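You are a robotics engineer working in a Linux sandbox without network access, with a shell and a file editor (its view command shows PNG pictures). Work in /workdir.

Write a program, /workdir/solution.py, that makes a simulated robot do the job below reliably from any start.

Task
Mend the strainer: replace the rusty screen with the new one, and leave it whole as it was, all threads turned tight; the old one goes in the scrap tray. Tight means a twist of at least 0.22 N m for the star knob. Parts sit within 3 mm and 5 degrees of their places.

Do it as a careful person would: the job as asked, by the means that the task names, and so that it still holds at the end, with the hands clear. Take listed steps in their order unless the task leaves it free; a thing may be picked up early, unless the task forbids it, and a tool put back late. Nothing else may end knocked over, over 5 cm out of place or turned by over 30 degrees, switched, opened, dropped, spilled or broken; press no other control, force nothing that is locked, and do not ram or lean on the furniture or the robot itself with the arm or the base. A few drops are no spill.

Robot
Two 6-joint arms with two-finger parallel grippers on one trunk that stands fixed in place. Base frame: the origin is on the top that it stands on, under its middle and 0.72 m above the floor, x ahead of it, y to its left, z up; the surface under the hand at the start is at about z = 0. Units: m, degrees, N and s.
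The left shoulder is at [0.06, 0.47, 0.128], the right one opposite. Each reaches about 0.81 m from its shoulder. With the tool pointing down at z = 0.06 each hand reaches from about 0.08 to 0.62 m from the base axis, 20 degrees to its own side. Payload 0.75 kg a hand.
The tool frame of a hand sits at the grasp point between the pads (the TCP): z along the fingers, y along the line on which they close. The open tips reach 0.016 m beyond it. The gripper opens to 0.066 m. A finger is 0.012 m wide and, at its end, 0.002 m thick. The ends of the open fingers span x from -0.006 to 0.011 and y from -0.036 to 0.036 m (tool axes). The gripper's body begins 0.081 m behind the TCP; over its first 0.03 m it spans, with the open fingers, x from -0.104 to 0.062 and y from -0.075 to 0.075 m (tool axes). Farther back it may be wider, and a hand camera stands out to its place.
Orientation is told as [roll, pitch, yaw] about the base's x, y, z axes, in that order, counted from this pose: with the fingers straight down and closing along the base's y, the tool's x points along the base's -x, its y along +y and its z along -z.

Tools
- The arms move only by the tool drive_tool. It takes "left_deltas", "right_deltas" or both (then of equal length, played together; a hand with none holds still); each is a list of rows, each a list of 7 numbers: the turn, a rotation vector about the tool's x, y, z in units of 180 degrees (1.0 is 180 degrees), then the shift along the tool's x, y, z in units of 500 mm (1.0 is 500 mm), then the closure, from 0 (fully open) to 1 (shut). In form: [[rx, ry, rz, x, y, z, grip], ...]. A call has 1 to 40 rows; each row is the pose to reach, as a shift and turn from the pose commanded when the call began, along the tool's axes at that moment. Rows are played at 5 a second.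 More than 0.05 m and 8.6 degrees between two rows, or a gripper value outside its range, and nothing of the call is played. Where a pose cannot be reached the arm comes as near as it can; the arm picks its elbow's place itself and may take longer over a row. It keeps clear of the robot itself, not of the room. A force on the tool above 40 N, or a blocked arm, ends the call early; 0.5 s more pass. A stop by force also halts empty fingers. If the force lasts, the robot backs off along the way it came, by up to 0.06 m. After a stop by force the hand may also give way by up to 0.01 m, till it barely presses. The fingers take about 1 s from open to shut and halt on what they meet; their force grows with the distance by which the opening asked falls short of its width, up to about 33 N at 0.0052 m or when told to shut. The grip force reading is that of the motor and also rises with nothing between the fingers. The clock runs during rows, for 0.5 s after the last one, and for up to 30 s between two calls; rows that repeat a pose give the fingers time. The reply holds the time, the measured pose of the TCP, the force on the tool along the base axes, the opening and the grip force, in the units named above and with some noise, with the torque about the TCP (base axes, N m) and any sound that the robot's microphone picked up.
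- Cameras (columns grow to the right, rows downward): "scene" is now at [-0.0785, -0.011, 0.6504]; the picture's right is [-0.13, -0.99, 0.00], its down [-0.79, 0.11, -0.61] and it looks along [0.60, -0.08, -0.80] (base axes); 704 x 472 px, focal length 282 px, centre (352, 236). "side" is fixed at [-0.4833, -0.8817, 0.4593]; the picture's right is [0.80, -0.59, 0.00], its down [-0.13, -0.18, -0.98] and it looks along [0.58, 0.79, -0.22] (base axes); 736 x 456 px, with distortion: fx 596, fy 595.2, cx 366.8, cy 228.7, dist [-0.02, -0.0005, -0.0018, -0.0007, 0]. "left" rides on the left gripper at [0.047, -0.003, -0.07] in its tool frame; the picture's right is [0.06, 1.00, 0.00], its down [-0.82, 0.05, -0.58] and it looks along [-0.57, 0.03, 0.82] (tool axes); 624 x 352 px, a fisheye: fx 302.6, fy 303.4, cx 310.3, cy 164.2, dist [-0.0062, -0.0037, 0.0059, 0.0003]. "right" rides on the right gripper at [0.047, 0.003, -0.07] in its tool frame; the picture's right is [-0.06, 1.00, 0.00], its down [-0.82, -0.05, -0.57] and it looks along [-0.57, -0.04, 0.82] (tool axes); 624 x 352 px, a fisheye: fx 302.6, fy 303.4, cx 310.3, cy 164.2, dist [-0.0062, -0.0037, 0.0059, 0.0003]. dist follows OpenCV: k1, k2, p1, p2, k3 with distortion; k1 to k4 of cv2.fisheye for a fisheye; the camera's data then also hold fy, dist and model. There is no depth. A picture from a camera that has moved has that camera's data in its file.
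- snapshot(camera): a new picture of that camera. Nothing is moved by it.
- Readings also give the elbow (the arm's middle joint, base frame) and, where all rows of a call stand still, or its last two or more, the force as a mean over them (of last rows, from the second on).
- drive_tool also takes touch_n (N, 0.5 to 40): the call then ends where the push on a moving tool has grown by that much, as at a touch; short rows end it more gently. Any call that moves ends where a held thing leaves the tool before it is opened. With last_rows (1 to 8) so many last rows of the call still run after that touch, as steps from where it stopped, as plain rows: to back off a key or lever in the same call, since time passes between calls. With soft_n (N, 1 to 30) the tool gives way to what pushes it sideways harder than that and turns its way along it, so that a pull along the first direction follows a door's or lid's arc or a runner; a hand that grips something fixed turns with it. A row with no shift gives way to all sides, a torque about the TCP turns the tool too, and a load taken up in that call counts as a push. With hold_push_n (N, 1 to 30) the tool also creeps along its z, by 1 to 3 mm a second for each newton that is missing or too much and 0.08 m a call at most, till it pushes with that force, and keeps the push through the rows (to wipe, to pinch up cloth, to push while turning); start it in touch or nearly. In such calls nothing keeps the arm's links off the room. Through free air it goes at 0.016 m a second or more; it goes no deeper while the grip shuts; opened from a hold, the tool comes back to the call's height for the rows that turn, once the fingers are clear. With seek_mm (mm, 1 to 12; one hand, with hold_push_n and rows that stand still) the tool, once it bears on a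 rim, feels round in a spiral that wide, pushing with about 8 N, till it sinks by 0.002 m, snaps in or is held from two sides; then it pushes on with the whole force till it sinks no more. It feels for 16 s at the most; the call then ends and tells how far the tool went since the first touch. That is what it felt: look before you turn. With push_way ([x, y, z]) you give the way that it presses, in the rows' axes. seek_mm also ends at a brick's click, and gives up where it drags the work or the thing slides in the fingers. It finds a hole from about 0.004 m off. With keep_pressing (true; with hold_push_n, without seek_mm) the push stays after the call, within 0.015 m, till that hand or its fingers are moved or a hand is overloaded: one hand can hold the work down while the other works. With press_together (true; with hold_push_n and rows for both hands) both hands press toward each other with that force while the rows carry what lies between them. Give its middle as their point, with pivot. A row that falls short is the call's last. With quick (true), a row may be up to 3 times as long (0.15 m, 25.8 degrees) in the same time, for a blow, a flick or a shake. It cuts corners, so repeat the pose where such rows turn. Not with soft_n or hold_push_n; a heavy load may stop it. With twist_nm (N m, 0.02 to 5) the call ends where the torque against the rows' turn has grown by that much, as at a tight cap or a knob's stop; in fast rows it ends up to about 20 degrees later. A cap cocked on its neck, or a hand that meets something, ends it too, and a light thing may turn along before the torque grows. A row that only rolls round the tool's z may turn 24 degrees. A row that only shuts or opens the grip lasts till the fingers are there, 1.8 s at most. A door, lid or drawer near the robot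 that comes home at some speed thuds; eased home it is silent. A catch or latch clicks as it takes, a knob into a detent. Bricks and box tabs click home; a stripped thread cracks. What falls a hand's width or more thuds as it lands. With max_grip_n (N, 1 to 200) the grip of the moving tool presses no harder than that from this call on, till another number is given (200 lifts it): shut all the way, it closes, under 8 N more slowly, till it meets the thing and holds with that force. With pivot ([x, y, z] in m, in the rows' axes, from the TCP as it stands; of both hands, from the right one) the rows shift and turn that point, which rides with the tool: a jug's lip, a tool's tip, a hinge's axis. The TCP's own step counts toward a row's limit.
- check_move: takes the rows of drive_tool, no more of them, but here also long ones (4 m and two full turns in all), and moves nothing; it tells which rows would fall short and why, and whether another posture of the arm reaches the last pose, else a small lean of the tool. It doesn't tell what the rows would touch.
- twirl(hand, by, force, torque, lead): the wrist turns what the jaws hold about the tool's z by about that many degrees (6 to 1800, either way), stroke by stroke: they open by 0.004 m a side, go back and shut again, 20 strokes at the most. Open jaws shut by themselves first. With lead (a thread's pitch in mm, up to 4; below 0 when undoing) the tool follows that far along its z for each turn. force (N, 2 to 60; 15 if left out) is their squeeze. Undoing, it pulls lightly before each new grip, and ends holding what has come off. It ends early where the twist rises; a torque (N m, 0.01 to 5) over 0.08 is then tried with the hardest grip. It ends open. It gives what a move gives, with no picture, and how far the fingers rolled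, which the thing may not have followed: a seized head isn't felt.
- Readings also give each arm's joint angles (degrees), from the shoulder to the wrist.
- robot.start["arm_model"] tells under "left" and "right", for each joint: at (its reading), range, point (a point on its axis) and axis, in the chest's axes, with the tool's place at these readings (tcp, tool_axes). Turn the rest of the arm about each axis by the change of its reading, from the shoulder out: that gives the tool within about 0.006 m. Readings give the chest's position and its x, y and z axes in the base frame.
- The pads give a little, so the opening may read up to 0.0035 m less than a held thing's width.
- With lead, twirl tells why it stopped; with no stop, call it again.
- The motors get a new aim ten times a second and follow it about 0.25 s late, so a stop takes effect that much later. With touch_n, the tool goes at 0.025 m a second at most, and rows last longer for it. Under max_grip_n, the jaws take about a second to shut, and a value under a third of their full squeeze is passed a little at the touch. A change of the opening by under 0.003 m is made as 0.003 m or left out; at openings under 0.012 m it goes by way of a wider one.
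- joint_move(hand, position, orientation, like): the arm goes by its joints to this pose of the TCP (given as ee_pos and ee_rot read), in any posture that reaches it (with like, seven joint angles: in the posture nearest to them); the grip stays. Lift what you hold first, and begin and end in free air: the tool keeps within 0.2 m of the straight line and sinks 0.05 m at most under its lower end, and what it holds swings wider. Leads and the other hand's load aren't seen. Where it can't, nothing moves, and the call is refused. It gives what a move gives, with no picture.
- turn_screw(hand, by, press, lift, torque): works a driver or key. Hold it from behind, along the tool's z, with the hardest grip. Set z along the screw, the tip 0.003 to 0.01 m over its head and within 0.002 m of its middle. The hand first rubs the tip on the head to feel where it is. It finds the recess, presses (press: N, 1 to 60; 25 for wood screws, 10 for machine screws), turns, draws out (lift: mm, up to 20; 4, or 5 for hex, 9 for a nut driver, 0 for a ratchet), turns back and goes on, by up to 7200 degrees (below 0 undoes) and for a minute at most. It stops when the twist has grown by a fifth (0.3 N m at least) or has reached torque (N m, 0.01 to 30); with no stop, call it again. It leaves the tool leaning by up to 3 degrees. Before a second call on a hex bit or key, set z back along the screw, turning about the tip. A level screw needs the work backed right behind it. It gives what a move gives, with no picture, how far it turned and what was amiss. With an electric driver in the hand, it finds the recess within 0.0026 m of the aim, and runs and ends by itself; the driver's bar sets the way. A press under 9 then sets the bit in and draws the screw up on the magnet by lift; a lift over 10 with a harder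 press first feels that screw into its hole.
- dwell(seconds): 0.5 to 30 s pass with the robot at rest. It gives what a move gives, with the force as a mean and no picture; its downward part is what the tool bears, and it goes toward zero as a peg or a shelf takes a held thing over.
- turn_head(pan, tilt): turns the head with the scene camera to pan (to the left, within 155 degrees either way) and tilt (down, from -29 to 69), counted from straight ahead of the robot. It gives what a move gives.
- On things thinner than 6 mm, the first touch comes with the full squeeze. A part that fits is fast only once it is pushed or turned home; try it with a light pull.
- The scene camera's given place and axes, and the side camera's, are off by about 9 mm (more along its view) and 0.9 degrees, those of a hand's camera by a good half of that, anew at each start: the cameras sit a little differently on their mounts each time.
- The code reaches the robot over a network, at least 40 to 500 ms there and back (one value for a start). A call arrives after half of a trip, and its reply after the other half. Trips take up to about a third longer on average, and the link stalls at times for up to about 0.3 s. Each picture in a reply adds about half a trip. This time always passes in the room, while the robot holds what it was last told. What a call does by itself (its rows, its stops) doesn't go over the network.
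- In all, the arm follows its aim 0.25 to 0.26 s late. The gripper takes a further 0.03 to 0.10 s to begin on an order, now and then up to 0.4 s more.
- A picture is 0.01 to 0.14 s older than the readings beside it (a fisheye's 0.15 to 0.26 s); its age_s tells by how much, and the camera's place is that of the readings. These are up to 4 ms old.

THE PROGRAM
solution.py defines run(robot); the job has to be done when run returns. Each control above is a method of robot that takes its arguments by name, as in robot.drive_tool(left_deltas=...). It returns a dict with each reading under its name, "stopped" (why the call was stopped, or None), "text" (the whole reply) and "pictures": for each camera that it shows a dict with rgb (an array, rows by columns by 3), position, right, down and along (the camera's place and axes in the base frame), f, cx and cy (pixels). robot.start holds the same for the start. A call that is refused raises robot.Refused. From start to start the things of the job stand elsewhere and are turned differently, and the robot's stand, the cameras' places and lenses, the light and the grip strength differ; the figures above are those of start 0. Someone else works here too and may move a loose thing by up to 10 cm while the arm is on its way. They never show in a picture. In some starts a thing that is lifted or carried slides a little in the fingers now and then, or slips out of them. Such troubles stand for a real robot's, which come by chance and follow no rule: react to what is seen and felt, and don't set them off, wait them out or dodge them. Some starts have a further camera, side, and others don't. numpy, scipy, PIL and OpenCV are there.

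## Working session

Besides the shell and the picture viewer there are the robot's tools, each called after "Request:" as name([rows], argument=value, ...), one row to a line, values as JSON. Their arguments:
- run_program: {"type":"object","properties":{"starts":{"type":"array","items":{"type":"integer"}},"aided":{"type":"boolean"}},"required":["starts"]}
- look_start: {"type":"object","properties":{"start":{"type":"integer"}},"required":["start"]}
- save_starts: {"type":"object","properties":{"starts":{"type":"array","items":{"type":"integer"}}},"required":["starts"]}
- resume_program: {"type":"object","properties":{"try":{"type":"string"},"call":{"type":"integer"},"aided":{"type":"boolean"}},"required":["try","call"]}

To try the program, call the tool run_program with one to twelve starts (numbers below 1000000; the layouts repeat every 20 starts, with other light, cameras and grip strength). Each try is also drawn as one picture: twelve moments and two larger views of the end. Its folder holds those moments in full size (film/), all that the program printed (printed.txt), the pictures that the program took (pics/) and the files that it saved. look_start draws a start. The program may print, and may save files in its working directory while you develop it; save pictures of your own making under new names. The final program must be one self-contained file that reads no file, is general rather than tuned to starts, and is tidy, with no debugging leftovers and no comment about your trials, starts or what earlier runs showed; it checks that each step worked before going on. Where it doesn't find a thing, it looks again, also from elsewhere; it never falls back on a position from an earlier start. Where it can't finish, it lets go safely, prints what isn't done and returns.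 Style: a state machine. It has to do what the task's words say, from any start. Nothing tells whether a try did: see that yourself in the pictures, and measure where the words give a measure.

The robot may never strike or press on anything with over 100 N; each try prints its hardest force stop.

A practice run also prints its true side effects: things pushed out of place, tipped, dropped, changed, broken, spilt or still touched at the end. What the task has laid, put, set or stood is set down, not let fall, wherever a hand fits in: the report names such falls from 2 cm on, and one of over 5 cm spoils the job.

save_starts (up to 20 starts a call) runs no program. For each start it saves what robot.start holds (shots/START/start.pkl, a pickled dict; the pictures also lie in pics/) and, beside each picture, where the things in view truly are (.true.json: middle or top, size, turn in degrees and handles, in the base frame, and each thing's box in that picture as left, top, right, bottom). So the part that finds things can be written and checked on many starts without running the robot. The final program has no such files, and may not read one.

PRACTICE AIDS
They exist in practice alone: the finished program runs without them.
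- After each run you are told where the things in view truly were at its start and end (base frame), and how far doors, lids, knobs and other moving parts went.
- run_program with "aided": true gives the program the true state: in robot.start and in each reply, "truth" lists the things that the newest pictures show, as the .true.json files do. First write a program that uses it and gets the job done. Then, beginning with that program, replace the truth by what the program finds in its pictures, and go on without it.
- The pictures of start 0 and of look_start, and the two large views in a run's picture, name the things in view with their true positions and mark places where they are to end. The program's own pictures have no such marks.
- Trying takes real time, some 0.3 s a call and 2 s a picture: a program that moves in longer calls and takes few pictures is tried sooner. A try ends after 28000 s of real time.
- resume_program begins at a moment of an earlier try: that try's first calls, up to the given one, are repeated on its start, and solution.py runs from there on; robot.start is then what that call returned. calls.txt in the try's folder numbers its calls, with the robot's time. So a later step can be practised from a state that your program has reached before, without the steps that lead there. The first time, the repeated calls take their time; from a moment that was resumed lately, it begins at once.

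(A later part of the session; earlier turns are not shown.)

View /workdir/view/a.png

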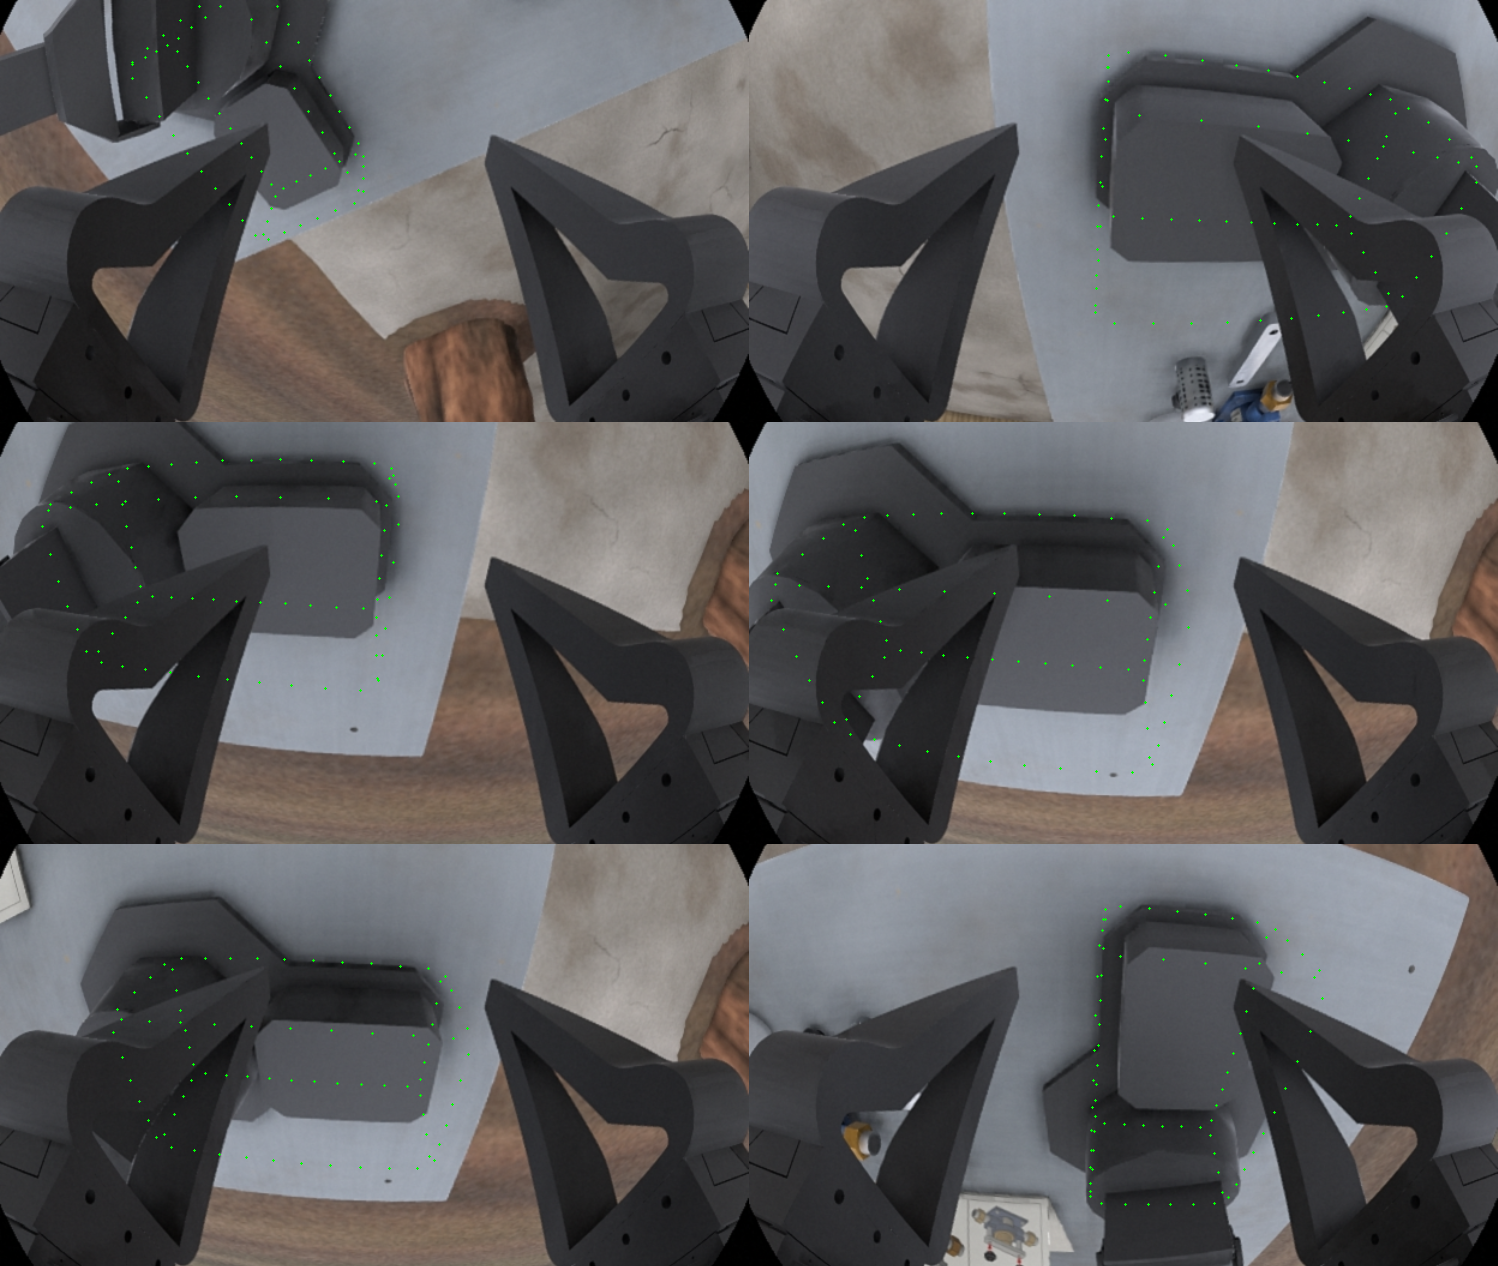

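```bash
cd /workdir; wc -l src/*; cat mk.sh; ls dev; ls runs | tail -30
```

```text
    99 src/a_geometry.py
   117 src/b_solids.py
    98 src/c_parts.py
   278 src/d_vision.py
   279 src/e_arm.py
   310 src/f_bench.py
   482 src/g_hand.py
   395 src/h_job.py
  2058 total
#!/bin/bash
# usage: mk.sh [dev files to append]
cd /workdir
if [ -n "$1" ]; then cat src/[a-z]_*.py dev/hook.py dev/state.py "$@" > solution.py; else cat src/[a-z]_*.py > solution.py; fi
cat src/[a-z]_*.py dev/hook.py > dev/lib.py
python3 -c "import ast;ast.parse(open('solution.py').read())"
V14.pkl
V15.pkl
ba.py
ba8.pkl
ba8b.pkl
base.py
calls.py
e1.py
e10.py
e11.py
e12.py
e13.py
e14.py
e2.py
e3.py
e4.py
e5.py
e6.py
e7.py
e8.py
e9.py
ed.py
geo.py
grab.py
hook.py
inject.py
kin.py
lib.py
model.py
mont.py
moved.py
odd.pkl
off.py
olddump.py
poses8.pkl
rep.py
resume.py
show.py
sol_023.py
sol_028.py
src_020
src_023
src_027
src_037
state.py
states
surveys.pkl
surveys2.pkl
t1.py
t10.py
t11.py
t12.py
t13.py
t14.py
t15.py
t16.py
t17.py
t18.py
t19.py
t2.py
t20.py
t21.py
t22.py
t23.py
t24.py
t25.py
t26.py
t27.py
t28.py
t3.py
t30.py
t31.py
t32.py
t33.py
t34.py
t35.py
t36.py
t37.py
t38.py
t4.py
t40.py
t41.py
t42.py
t43.py
t44.py
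t45.py
t46.py
t47.py
t48.py
t49.py
t5.py
t50.py
t51.py
t52.py
t53.py
t6.py
t7.py
t8.py
t9.py
tr.sh
trace.py
views_020_start0.pkl
views_020_start16.pkl
views_020_start2.pkl
views_020_start7.pkl
views_020_start9.pkl
views_021_start12.pkl
views_021_start7.pkl
vis.py
vw.py
x1.py
026_start130
026_start131
027_start101
027_start113
027_start114
027_start126
028_start132
028_start133
028_start134
028_start135
028_start136
028_start137
028_start138
028_start139
028_start140
028_start142
028_start143
028_start146
029_start133
030_start135
031_start136
032_start142
033_start143
034_start140
035_start135
036_start138
037_start139
038_start146
038_start147
038_start148
```

```bash
cd /workdir; cat src/a_geometry.py src/b_solids.py src/c_parts.py
```

```text
import copy
import enum
import itertools
from functools import partial
from operator import itemgetter

import cv2
import numpy as np
from numpy.linalg import inv, norm
from scipy.spatial.transform import Rotation

# ---------------------------------------------------------------- poses

MM = 0.001
EYE = np.eye(4)
POINTING_DOWN = np.diag([-1.0, 1.0, -1.0])


def pose(rotation, position):
    matrix = np.eye(4)
    matrix[:3, :3], matrix[:3, 3] = rotation, position
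    return matrix


def shift(x=0.0, y=0.0, z=0.0):
    return pose(np.eye(3), [x, y, z])


def turn(axis, degrees):
    return pose(Rotation.from_euler(axis, degrees, degrees=True).as_matrix(), np.zeros(3))


def from_vector(vector):
    """The pose of a rotation vector followed by a position."""
    return pose(Rotation.from_rotvec(vector[:3]).as_matrix(), vector[3:])


def to_vector(matrix):
    return np.r_[Rotation.from_matrix(matrix[:3, :3]).as_rotvec(), matrix[:3, 3]]


def from_axes(axes, position):
    u, _, vt = np.linalg.svd(np.array(axes, float).T)
    return pose(u @ vt, position)


def apply(matrix, points):
    return np.asarray(points) @ matrix[:3, :3].T + matrix[:3, 3]


def above(position, yaw):
    """A tool pose with the fingers straight down."""
    return shift(*position) @ turn("z", yaw) @ pose(POINTING_DOWN, np.zeros(3))


def raised(matrix, height):
    return shift(z=height) @ matrix


def heading(matrix):
    """The yaw of a part or a tool in degrees, read from its y axis."""
    return np.degrees(np.arctan2(-matrix[0, 1], matrix[1, 1]))


def lean(matrix):
    """The angle in degrees between a pose's z axis and straight up."""
    return np.degrees(np.arccos(np.clip(matrix[2, 2], -1, 1)))


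def wrap(angle, period=360.0):
    return (angle + period / 2) % period - period / 2


def between(start, end, share):
    swing = Rotation.from_matrix(start[:3, :3].T @ end[:3, :3]).as_rotvec()
    return pose(start[:3, :3] @ Rotation.from_rotvec(swing * share).as_matrix(),
                start[:3, 3] + share * (end[:3, 3] - start[:3, 3]))


def lattice(xs, ys, zs=(0.0,)):
    return np.stack(np.meshgrid(xs, ys, zs), -1).reshape(-1, 3)


def disc(radius, step):
    """Level offsets on a square grid within a radius."""
    axis = np.arange(-int(radius / step), int(radius / step) + 1) * step
    grid = lattice(axis, axis)
    return grid[norm(grid, axis=1) <= radius + 1e-9]


def sigmas(degrees, millimetres):
    return np.r_[np.radians(np.broadcast_to(degrees, 3)), np.broadcast_to(millimetres, 3) * MM]


def jacobian(function, size):
    base = function(np.zeros(size))
    return base, np.stack([(function(step) - base) / 1e-6 for step in 1e-6 * np.eye(size)], -1)


# ---------------------------------------------------------------- solids

# How a surface looks. METAL may be lighter or darker than GREY. No edge next to a VAGUE surface is used.
GREY, BLUE, WARM, RUST, DARK, BLACK, BRIGHT, METAL, VAGUE = range(9)


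def line(start, end, count):
    """Points along a segment, and its direction at each."""
    start, end = np.asarray(start, float), np.asarray(end, float)
    share = (np.arange(count)[:, None] + 0.5) / max(count, 1)
    return start + share * (end - start), np.tile((end - start) / norm(end - start), (count, 1))


def joined(pieces):
    return tuple(np.concatenate(column) for column in zip(*pieces))


class Prism:
    """A convex outline (anticlockwise, mm) drawn out along z."""

    def __init__(self, outline, low, high, look, place=EYE, spacing=5):
        self.look, self.place = look, place
        corners, low, high = np.asarray(outline) * MM, low * MM, high * MM
        following = np.roll(corners, -1, 0)
        outward = (following - corners)[:, ::-1] * [1, -1] / norm(following - corners, axis=1, keepdims=True)
        self.normals = np.vstack([np.c_[outward, np.zeros(len(corners))], [0, 0, 1], [0, 0, -1]])
        self.offsets = np.r_[(outward * corners).sum(1), high, -low]
        ends = [pair for a, b in zip(corners, following) for pair in (
            ([*a, low], [*b, low]), ([*a, high], [*b, high]), ([*a, low], [*a, high]))]
        self.samples = joined([line(a, b, int(norm(np.subtract(a, b)) / (spacing * MM) + 0.7)) for a, b in ends])

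    def edges(self, eye):
        return self.samples

    def distance(self, points):
        return (points @ self.normals.T - self.offsets).max(1)

    def hit(self, eye, rays):
        slope = rays @ self.normals.T
        reach = (self.offsets - self.normals @ eye) / np.where(slope == 0, 1e-15, slope)
        near, far = np.where(slope < 0, reach, 0).max(1), np.where(slope >= 0, reach, np.inf).min(1)
        return np.where(near < far, near, np.inf)


class Tube:
    """A cylinder along z (mm), hollow where it has a bore."""

    def __init__(self, radius, low, high, look, place=EYE, bore=0.0, density=32):
        self.radius, self.low, self.high, self.bore = radius * MM, low * MM, high * MM, bore * MM
        self.look, self.place, self.density = look, place, density
        angle = (np.arange(density) + 0.5) * 2 * np.pi / density
        circle = np.c_[np.cos(angle), np.sin(angle), 0 * angle]
        self.rims = [(circle * r + [0, 0, z], np.cross([0, 0, 1], circle))
                     for r in (self.radius, self.bore) if r for z in (self.low, self.high)]

    def edges(self, eye):
        spread = np.arccos(self.radius / max(self.radius, norm(eye[:2])))
        flanks = [self.radius * np.array([np.cos(angle), np.sin(angle)])
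                  for angle in np.arctan2(eye[1], eye[0]) + np.array([-spread, spread])]
        return joined(self.rims + [line([*xy, self.low], [*xy, self.high], max(2, self.density // 4))
                                   for xy in flanks])

    def distance(self, points):
        across = norm(points[:, :2], axis=1)
        outside = np.c_[np.maximum(across - self.radius, self.bore - across if self.bore else -np.inf),
                        np.maximum(points[:, 2] - self.high, self.low - points[:, 2])]
        return norm(np.maximum(outside, 0), axis=1) + np.minimum(outside.max(1), 0)

    def hit(self, eye, rays):
        a, b = (rays[:, :2] ** 2).sum(1) + 1e-15, rays[:, :2] @ eye[:2]

        def span(radius):
            root = np.sqrt(np.maximum(b * b - a * (eye[:2] @ eye[:2] - radius ** 2), 0))
            return (-b - root) / a, (-b + root) / a

        rise = np.where(rays[:, 2] == 0, 1e-15, rays[:, 2])
        low, high = (self.low - eye[2]) / rise, (self.high - eye[2]) / rise
        enter, leave = span(self.radius)
        near = np.maximum(np.maximum(np.minimum(low, high), enter), 0)
        far = np.minimum(np.maximum(low, high), leave)
        if self.bore:
            enter, leave = span(self.bore)
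            near = np.where((near > enter) & (near < leave), leave, near)
        return np.where(near < far, near, np.inf)


def rectangle(x, y, y_low=None):
    y_low = -y if y_low is None else y_low
    return [(-x, y_low), (x, y_low), (x, y), (-x, y)]


def hexagon(radius):
    return [(radius * np.cos(angle), radius * np.sin(angle)) for angle in np.arange(6) * np.pi / 3]


def placed(solids, where=EYE):
    return [(solid, where @ solid.place) for solid in solids]


def cast(scene, eye, rays):
    """The distance to, and the look of, what each ray meets first."""
    depth, look = np.full(len(rays), np.inf), np.full(len(rays), GREY)
    for solid, where in scene:
        reach = solid.hit((eye - where[:3, 3]) @ where[:3, :3], rays @ where[:3, :3])
        look[reach < depth] = solid.look
        depth = np.minimum(depth, reach)
    return depth, look


def edge_samples(scene, eye):
    pieces = []
    for solid, where in scene:
        points, directions = solid.edges((eye - where[:3, 3]) @ where[:3, :3])
        pieces.append((apply(where, points), directions @ where[:3, :3].T))
    return joined(pieces)


# ---------------------------------------------------------------- the strainer and its parts

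STUD_Y = 0.056


def strainer_body():
    solids = [Prism(rectangle(44.2, 58.9), 0.5, 10.3, BLUE), Tube(25, 10, 45, BLUE, density=4),
              Tube(39.7, 44.7, 62.4, BLUE, bore=34, density=72), Tube(35, 44.7, 55, BLUE, density=4),
              Tube(31.5, 55, 56.5, VAGUE, density=4)]
    for side in (turn("z", 0), turn("z", 180)):
        pipe = side @ shift(z=0.0302) @ turn("x", -90)
        solids += [Prism(hexagon(7.15), 10.3, 13.9, GREY, side @ shift(x, 0.048), 4) for x in (-0.0338, 0.0338)]
        solids += [Tube(18.15, 20, 62, BLUE, pipe), Tube(13.5, 62, 112, GREY, pipe),
                   Prism(hexagon(20.85), 85.15, 104.6, WARM, pipe, 4),
                   Prism(rectangle(10.9, 67, 36), 43, 54.8, BLUE, side),
                   Tube(8.5, 54.8, 121, VAGUE, side @ shift(y=STUD_Y), density=4)]
    return solids


def star_knob():
    lobes = [Tube(5.1, 8, 23, DARK, turn("z", angle) @ shift(0.0128), density=12) for angle in range(0, 360, 60)]
    return lobes + [Tube(15, 8, 23, DARK, density=24), Tube(6.35, 22, 23.05, WARM, density=20),
                    Tube(10, 0.05, 9, DARK, density=16), Tube(4.1, 0, 1, BLACK, density=16)]


def bar_holes(z):
    return [Tube(4.6, z - 0.05, z + 0.05, DARK, shift(y=y), density=20) for y in (-STUD_Y, STUD_Y)]


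def robot_foot():
    """The head's pole and the bases of the arms, in the base frame."""
    solids = [Tube(50, 0, 52, VAGUE, density=12), Tube(38, 50, 105, VAGUE, density=12),
              Tube(20, 0, 520, VAGUE, shift(z=0.1) @ turn("y", -17), density=12)]
    for shoulder in (shift(0.06, -0.47), shift(0.06, 0.47)):
        solids += [Tube(115, 0, 25, VAGUE, shoulder, density=12), Tube(75, 0, 180, VAGUE, shoulder, density=12),
                   Prism(rectangle(100, 55), 0, 85, VAGUE, shoulder @ shift(-0.1), 20)]
    return solids


def palm_points():
    """Points on the edges and the front faces of the gripper's body and camera, in the tool frame."""
    blocks = [(30, 75, 0, -81), (83, 35, -21, -81), (25, 25, 50, -58)]
    solids = [Prism(rectangle(x, y), -125, z, VAGUE, shift(middle * MM), 20) for x, y, middle, z in blocks]
    faces = [lattice(np.linspace(middle - x, middle + x, x // 5), np.linspace(-y, y, y // 5), [z]) * MM
             for x, y, middle, z in blocks]
    return np.vstack([edge_samples(placed(solids + [Tube(45, -230, -125, VAGUE, density=12)]), np.ones(3))[0]] + faces)


BODY = strainer_body()
KNOB_RING = [Tube(6.35, 10, 23.1, WARM), Tube(12, 0, 23.05, GREY, density=4)]
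KNOB = star_knob()
KNOB_HULL = [Tube(10.5, 0, 8, VAGUE, density=12), Tube(17, 8, 22.9, VAGUE, density=12)]
BAR = [Prism([(12.5, 68), (9, 72), (-9, 72), (-12.5, 68), (-12.5, -68), (-9, -72), (9, -72), (12.5, -68)],
             13.9, 14, METAL), *bar_holes(14)]
BAR_ON_EDGE = [Prism(rectangle(0.1, 70), 0, 14, METAL, shift(0.0124)), Prism(rectangle(12.3, 69.9), 0.01, 13.99, GREY),
               *bar_holes(0), *bar_holes(14)]
BAR_HULL = [Prism(rectangle(12.7, 72.2), 0, 14.2, VAGUE, spacing=12)]
COVER = [Tube(31.9, 9, 10, WARM, density=48), Tube(30.2, 0, 9, WARM, density=48),
         Tube(23.2, 10, 35.3, WARM, density=40), Tube(21.9, 35, 37, WARM, density=40)]
COVER_HULL = [Tube(32.2, 0, 10.3, VAGUE, density=16), Tube(23.5, 10, 37, VAGUE, density=12)]
NEW_SCREEN = [Tube(17.7, 66.9, 67, BRIGHT, bore=15.5, density=48), Tube(17.6, 0, 66.9, GREY, bore=15.6, density=4),
              Tube(15.6, 25, 66.9, DARK, bore=15.5, density=4)]
NEW_SCREEN_LYING = [Tube(17.6, 0, 67, METAL)]
NEW_SCREEN_UPSIDE_DOWN = [Tube(17.6, 0, 0.1, BRIGHT, density=48), Tube(17.5, 0.1, 67, GREY, density=4)]
RUSTY_SCREEN = [Tube(17.6, 66.9, 67, WARM, bore=15.5), Tube(17.5, 0, 66.9, RUST)]
RUSTY_SCREEN_FALLEN = [Tube(17.5, 0, 67, RUST)]
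SCREEN_HULL = [Tube(17.8, 0, 67, VAGUE, density=12)]
TRAY = [Prism(rectangle(65, 75), 0, 30, WARM, spacing=10)]
TRAY_HULL = [Prism(rectangle(x, y + 1, y - 7), 0, 31, VAGUE, turn("z", yaw), 20)
             for x, y, yaw in ((66, 75, 0), (76, 65, 90), (66, 75, 180), (76, 65, 270))]
TRAY_FLOOR = 0.004
LEAFLET = [Prism([(-96.5, 0), (-96, 0), (55.5, 265), (55, 265)], -210, 210, BRIGHT, turn("x", 90), 12)]
LEAFLET_HULL = [Prism([(-96.5, 0), (96.5, 0), (55, 265)], -210, 210, VAGUE, turn("x", 90), 12)]
TABLE_STARTS = -0.04
ROBOT_FOOT = robot_foot()
PALM = palm_points()


def hand_points(width):
    """Points on the outside of the gripper, in the tool frame."""
    sections = [[(x, y, z) for x in xs for y in (0, thickness)] for xs, thickness, z in (
        ((-2, 9), 2.5, 16), ((-12, 16), 18, -18), ((-27, 28), 42, -58))]
    finger = np.vstack([np.linspace(a, b, 4).reshape(-1, 3) for a, b in zip(sections, sections[1:])]) * MM
    return np.vstack([PALM] + [(finger + [0, width / 2, 0]) * [1, side, 1] for side in (-1, 1)])


def finger_edges(width):
    """Points on the fingers' outline in the tool frame, with directions that keep the finger on one side."""
    pieces = []
    for side in (-1, 1):
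        near, far, root, corner, back = (np.array([x, side * (width / 2 / MM + y), z]) * MM for x, y, z in (
            (4.87, 0, 16), (-1.19, 0, 16), (-15.51, 3.92, -25), (8.68, 2.08, 16), (13.99, 13.2, -10)))
        for a, b, count in ((back, corner, 16), (near, far, 8), (far, root, 24)):
            points, directions = line(a + (b - a) / 10, b - (b - a) / 10, count)
            pieces.append((points, directions * side))
    return joined(pieces)
```

```bash
cd /workdir; cat src/d_vision.py
```

```text
# ---------------------------------------------------------------- pictures

HUE_OF_LOOK = np.array([0, 0.3, -0.45, -0.45, 0, 0, 0, 0, 0])
LIGHT_OF_LOOK = np.array([0, 0, 0, -1, -1, -2, 1, 0, 0])


class View:
    """A picture with its lens and its camera's pose."""

    def __init__(self, picture, camera):
        self.camera, self.rgb = camera, picture["rgb"]
        self.focal = np.array([picture["f"], picture.get("fy", picture["f"])])
        self.centre = np.array([picture["cx"], picture["cy"]])
        self.fisheye = np.r_[picture["dist"][::-1], 1] if picture.get("model") == "fisheye" else None
        self.blocked = np.zeros(self.rgb.shape[:2], np.uint8)
        image = cv2.GaussianBlur(self.rgb.astype(np.float32), (0, 0), 0.6) + 3
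        lit = image[::4, ::4].reshape(-1, 3)
        lit = lit[(lit[:, 1] >= np.percentile(lit[:, 1], 45)) & (lit[:, 2] >= 0.85 * lit[:, 0])]
        self.image = image / np.median(lit / lit[:, 1:2], axis=0).astype(np.float32)

    def project(self, points, camera=None):
        camera = self.camera if camera is None else camera
        local = (np.asarray(points) - camera[:3, 3]) @ camera[:3, :3]
        if self.fisheye is None:
            return self.centre + self.focal * local[..., :2] / np.maximum(local[..., 2:], 1e-3)
        radius = norm(local[..., :2], axis=-1, keepdims=True) + 1e-12
        angle = np.arctan2(radius, local[..., 2:])
        return self.centre + self.focal * local[..., :2] / radius * angle * np.polyval(self.fisheye, angle ** 2)

    def rays(self, pixels):
        flat = (np.asarray(pixels, float) - self.centre) / self.focal
        radius = norm(flat, axis=-1, keepdims=True) + 1e-12
        angle = np.arctan(radius)
        if self.fisheye is not None:
            for _ in range(5):
                angle = radius / np.polyval(self.fisheye, angle ** 2)
        return np.concatenate([flat / radius * np.sin(angle), np.cos(angle)], -1) @ self.camera[:3, :3].T

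    def at_height(self, pixels, height):
        rays, eye = self.rays(pixels), self.camera[:3, 3]
        return eye + rays * (height - eye[2]) / np.minimum(rays[..., 2:], -1e-3)

    def shows(self, pixels, margin=4):
        rows, columns = self.blocked.shape
        inside = ((pixels > margin) & (pixels < np.array([columns, rows]) - 1 - margin)).all(-1)
        index = np.where(inside[..., None], pixels, 0).round().astype(int)
        return inside & (self.blocked[index[..., 1], index[..., 0]] == 0)

    def sample(self, pixels):
        pixels = pixels.astype(np.float32)
        return cv2.remap(self.image, pixels[..., 0], pixels[..., 1], cv2.INTER_LINEAR,
                         borderMode=cv2.BORDER_REPLICATE)

    def block_fingers(self, tool, width):
        for side in (-1, 1):
            for hull in ([(-1.5, 0, 16.3), (9, 0, 16.3), (9, 2.3, 16.3), (-27, 7, -58), (16, 18, -18), (16, 0, -18)],
                         [(-27, 7, -58), (16, 0, -18), (24, 0, -45), (28, 45, -30), (-20, 80, -60), (18, 45, -15)]):
                corners = np.array([(x, side * (width / 2 / MM + y), z) for x, y, z in hull]) * MM
                dense = np.vstack([line(a, b, 8)[0] for i, a in enumerate(corners) for b in corners[:i]] + [corners])
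                pixels = self.project(apply(tool, dense)).round().astype(np.int32)
                cv2.fillConvexPoly(self.blocked, cv2.convexHull(pixels), 1)
        self.blocked = cv2.dilate(self.blocked, np.ones((7, 7), np.uint8))

    def normals(self, points, directions):
        pixels = self.project(points)
        along = self.project(points + 1e-4 * directions) - pixels
        return pixels, along[:, ::-1] * [-1, 1] / (norm(along, axis=1, keepdims=True) + 1e-12)

    def outline(self, target, scene, room=2.0, only_shown=True):
        """The target's edge points that can be seen between two different looks, each some pixels wide."""
        eye, scene = self.camera[:3, 3], target + scene
        points, directions = edge_samples(target, eye)
        keep = np.flatnonzero(self.shows(self.project(points)) | (not only_shown))
        distance = norm(points[keep] - eye, axis=1)
        keep = keep[cast(scene, eye, (points[keep] - eye) / distance[:, None])[0] > distance - MM]
        points = points[keep]
        pixels, normals = self.normals(points, directions[keep])
        probes = pixels + np.array([-room, -0.15, 0.15, room])[:, None, None] * normals
        a, b, c, d = cast(scene, eye, self.rays(probes.reshape(-1, 2)))[1].reshape(4, -1)
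        keep = (a == b) & (c == d) & (b != c) & (b != VAGUE) & (c != VAGUE)
        return points[keep], pixels[keep], normals[keep], b[keep], c[keep]

    def find_edges(self, pixels, normals, before, after, reach):
        """How far along each normal the look turns from before to after, and where it does at all."""
        side = 4
        steps, rows = np.arange(-reach - 2, reach + 2.01, 0.5), np.arange(len(pixels))
        colour = self.sample(pixels[:, None] + steps[:, None] * normals[:, None])
        light, hue = colour[..., 0] + colour[..., 2], hue_of(colour)
        first, second = HUE_OF_LOOK[before][:, None], HUE_OF_LOOK[after][:, None]
        by_hue, brighter = first != second, np.sign(LIGHT_OF_LOOK[after] - LIGHT_OF_LOOK[before])[:, None]
        signal = np.where(by_hue, (hue - first) / np.where(by_hue, second - first, 1), np.log(light))
        low, high = signal[:, :-2 * side], signal[:, 2 * side:]
        rising = np.where(by_hue, 1, np.where(brighter == 0, np.sign(high - low), brighter))
        misfit = (0.7 * np.maximum(0, low - 0.3) + 0.7 * np.maximum(0, 0.6 - high)
                  + np.maximum(0, -0.4 - low) * (first == 0) + np.maximum(0, high - 1.4) * (second == 0))
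        score = np.where(by_hue, np.minimum(high, 1.2) - np.maximum(low, -0.2) - misfit,
                         np.minimum((high - low) * rising, 1))
        steep = np.minimum((signal[:, side + 1:1 - side] - signal[:, side - 1:-1 - side]) * rising, 0.6)
        best = np.argmax(score + 0.5 * steep - 0.25 * np.abs(steps[side:-side]) / reach, axis=1)
        window = rows[:, None], best[:, None] + np.arange(2 * side + 1)
        hue, light = hue[window], light[window]
        ends = light[:, [0, -1]]
        half_hue = (hue[:, [0, -1]] * ends).sum(1, keepdims=True) / ends.sum(1, keepdims=True)
        level = np.where(by_hue, (hue - half_hue) * np.sign(second - first),
                         (light - ends.mean(1, keepdims=True)) * rising[rows, best][:, None])
        crossing = (level[:, :-1] <= 0) & (level[:, 1:] > 0)
        at = np.argmax(crossing * (10 - np.abs(np.arange(2 * side) - side + 0.5)), axis=1)
        found = crossing[rows, at] & (score[rows, best] > np.where(by_hue[:, 0], 0.3, 0.12))
        share = level[rows, at] / np.where(found, level[rows, at] - level[rows, at + 1], 1)
        return steps[best + at] + 0.5 * share, found

    def hide(self, scene, margin=5):
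        """A copy of this view with the solids blocked out."""
        view = copy.copy(self)
        mask = np.zeros_like(self.blocked)
        for piece in scene:
            points = edge_samples([piece], self.camera[:3, 3])[0]
            ahead = points[(points - self.camera[:3, 3]) @ self.camera[:3, 2] > 0.01]
            if len(ahead) > 2:
                cv2.fillConvexPoly(mask, cv2.convexHull(self.project(ahead).round().astype(np.int32)), 1)
        view.blocked = self.blocked | cv2.dilate(mask, np.ones((margin, margin), np.uint8))
        return view

    def slopes(self, blur):
        """The directions in which light and hue rise; of length 1 at a clear edge and 0 on plain ground."""
        fields = []
        for channel in (np.log(self.image[..., 0] + self.image[..., 2]), hue_of(self.image)):
            slope = np.dstack(np.gradient(cv2.GaussianBlur(channel, (0, 0), blur))[::-1])
            fields.append(slope / np.hypot(norm(slope, axis=2, keepdims=True), 0.035 / blur))
        return (np.dstack(fields) * (self.blocked == 0)[..., None]).astype(np.float32)


def hue_of(colour):
    """Blue against warm, whatever the shading."""
    return (colour[..., 2] - colour[..., 0]) / (colour[..., 2] + colour[..., 0])


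class Fit:
    """A pose fitted to edges: what the edges tell of it, and how many of them agree."""

    def __init__(self, where, information=None, agreeing=0, expected=0):
        self.where, self.information = where, np.zeros((6, 6)) if information is None else information
        self.agreeing, self.share = agreeing, agreeing / max(expected, 1)
        self.good = agreeing >= 9 and self.share > 0.45


def fit_pose(start, edges_at, moved, spread, reaches, prior=None):
    """Fit a pose to the edges in pictures.

    edges_at(pose) gives each view with its outline; moved(view, pose, points, step) gives the pixels
    to which a small step of the pose takes the outline's points. The prior holds with that spread.
    """
    where, prior, result = start, start if prior is None else prior, Fit(start)
    stiffness = np.diag(1 / spread ** 2)
    for reach in reaches:
        rows = [(*view.find_edges(pixels, normals, before, after, reach),
                 jacobian(lambda step: (moved(view, where, points, step) * normals).sum(1), 6)[1])
                for view, (points, pixels, normals, before, after) in edges_at(where) if len(points) >= 6]
        if not rows:
            return Fit(where)
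        (offsets, found, slopes), step, scale = joined(rows), np.zeros(6), reach / 2
        for _ in range(3):
            weights = found / (1 + ((offsets - slopes @ step) / scale) ** 2) / max(0.5, reach / 4) ** 2
            information = slopes.T @ (slopes * weights[:, None])
            step = np.linalg.solve(information + stiffness,
                                   slopes.T @ (weights * offsets) + stiffness @ to_vector(inv(where) @ prior))
            scale = max(0.4, scale * 0.6)
        where = where @ from_vector(step)
        result = Fit(where, information, int((found & (np.abs(offsets - slopes @ step) < 0.8)).sum()), len(found))
    return result


def camera_moved(view, camera, points, step):
    return view.project(points, camera @ from_vector(step))


def part_moved(view, where, points, step):
    return view.project(apply(where @ from_vector(step) @ inv(where), points))


def fit_camera(view, target, scene, spread, reaches, prior=None):
    def edges_at(camera):
        view.camera = camera
        return [(view, view.outline(target, scene))]

    fit = fit_pose(view.camera, edges_at, camera_moved, spread, reaches, prior)
    view.camera = fit.where
    return fit


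def fit_part(views, solids, start, scene, spread, reaches, offset=EYE):
    def edges_at(where):
        return [(view, view.outline(placed(solids, where @ offset), scene)) for view in views]

    return fit_pose(start, edges_at, part_moved, spread, reaches)


def fit_mount(view, width, told):
    """The hand camera's pose in the tool frame, from the outline of the fingers."""
    points, directions = finger_edges(width)

    def edges_at(mount):
        view.camera = mount
        return [(view, (points, *view.normals(points, directions),
                        np.full(len(points), DARK), np.full(len(points), GREY)))]

    guesses = lattice(range(-11, 12), range(-11, 12), range(-22, 23, 2)) * MM
    view.camera = told
    normals = view.normals(points, directions)[1]
    pixels = view.project(points[::2] - (guesses @ told[:3, :3].T)[:, None])
    inside, outside = (view.sample(pixels + s * normals[::2]).max(2) for s in (-3, 3))
    table = np.percentile(view.image[..., 1], 75)
    start = told @ shift(*guesses[np.argmax(np.clip((outside - inside) / table, -0.1, 0.4).mean(1))])
    return fit_pose(start, edges_at, camera_moved, sigmas(0.5, 6), (6, 4, 3, 2, 2), told)


def likeness(view, field, target, shifts, scene=()):
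    """How well the target's outline follows the picture's slopes after each of these shifts, up to 1."""
    points, _, normals, before, after = view.outline(target, list(scene), 0.3, bool(scene))
    if len(points) < 12:
        return np.zeros(len(shifts))
    keep = slice(None, None, 1 + len(points) // 120)
    points, normals, before, after = points[keep], normals[keep], before[keep], after[keep]
    pixels = view.project(points + shifts[:, None]).astype(np.float32)
    seen = cv2.remap(field, pixels[..., 0], pixels[..., 1], cv2.INTER_LINEAR)
    bluer = np.sign(HUE_OF_LOOK[after] - HUE_OF_LOOK[before])
    sign = np.where(bluer != 0, bluer, np.sign(LIGHT_OF_LOOK[after] - LIGHT_OF_LOOK[before]))
    slope = np.where(bluer[:, None] != 0, seen[..., 2:], seen[..., :2])
    across = slope[..., 0] * normals[:, 0] + slope[..., 1] * normals[:, 1]
    along = slope[..., 0] * normals[:, 1] - slope[..., 1] * normals[:, 0]
    return (np.where(sign == 0, np.abs(across), across * sign) - 0.5 * np.abs(along)).mean(1)


def search(views, looks, postures, centre, radius, blur):
    """Slide a thing about on a level round a centre; looks(pose) gives its solids. Views may disagree a little.

    Gives the likeness and the pose of the best matches, the best first.
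    """
    fields, matches = [view.slopes(blur) for view in views], []
    distance = norm(views[0].camera[:3, 3] - centre)
    tile, step = min(0.2 * distance, 2 * radius), 1.2 * blur * distance / views[0].focal[0]
    axis = np.arange(-tile / 2, (tile + step) / 2, step)
    shifts = lattice(axis, axis)
    slack = np.ones([1 + 2 * round(2 * MM / step) * (len(views) > 1)] * 2, np.uint8)
    for middle in centre + disc(radius + 0.35 * tile, tile):
        if views[0].shows(views[0].project(middle + disc(tile, tile / 2)), 0).any():
            for posture in postures:
                where = shift(*middle) @ posture
                scores = [likeness(view, field, looks(where), shifts).reshape(len(axis), -1)
                          for view, field in zip(views, fields)]
                scores = np.mean([0.8 * cv2.dilate(score, slack) + 0.2 * score for score in scores], axis=0)
                matches.append((scores.max(), shift(*shifts[scores.argmax()]) @ where))
    return sorted(matches, key=lambda match: -match[0])


def hue_match(view, scene, search):
    """The shift in pixels at which the scene's blue and warm surfaces best match the picture, and how well."""
    rows, columns = view.blocked.shape
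    grid = np.stack(np.meshgrid(np.arange(1.5, columns - 2, 4), np.arange(1.5, rows - 2, 4)), -1)
    look = cast(scene, view.camera[:3, 3], view.rays(grid.reshape(-1, 2)))[1].reshape(grid.shape[:2])
    model = np.sign(HUE_OF_LOOK[look]).astype(np.float32)
    hue = hue_of(view.image)
    seen = (np.clip((hue - 0.12) / 0.1, 0, 1) - np.clip((-hue - 0.2) / 0.15, 0, 1)) * (view.blocked == 0)
    seen = cv2.resize(seen.astype(np.float32), model.shape[::-1], interpolation=cv2.INTER_AREA)
    pad = search // 4
    score = cv2.matchTemplate(cv2.copyMakeBorder(seen, pad, pad, pad, pad, cv2.BORDER_CONSTANT), model, cv2.TM_CCORR)
    _, best, _, at = cv2.minMaxLoc(score)
    return 4.0 * (np.array(at) - pad), best / max(1.0, np.abs(model).sum())


def aim_roughly(view, scene, landmark, search):
    """Turn a view's camera so that the scene falls roughly where the picture has it."""
    pixel = view.project(landmark)
    expected, seen = view.rays(pixel), view.rays(pixel + hue_match(view, scene, search)[0])
    view.camera = pose(Rotation.from_rotvec(np.cross(seen, expected)).as_matrix() @ view.camera[:3, :3],
                       view.camera[:3, 3])
```

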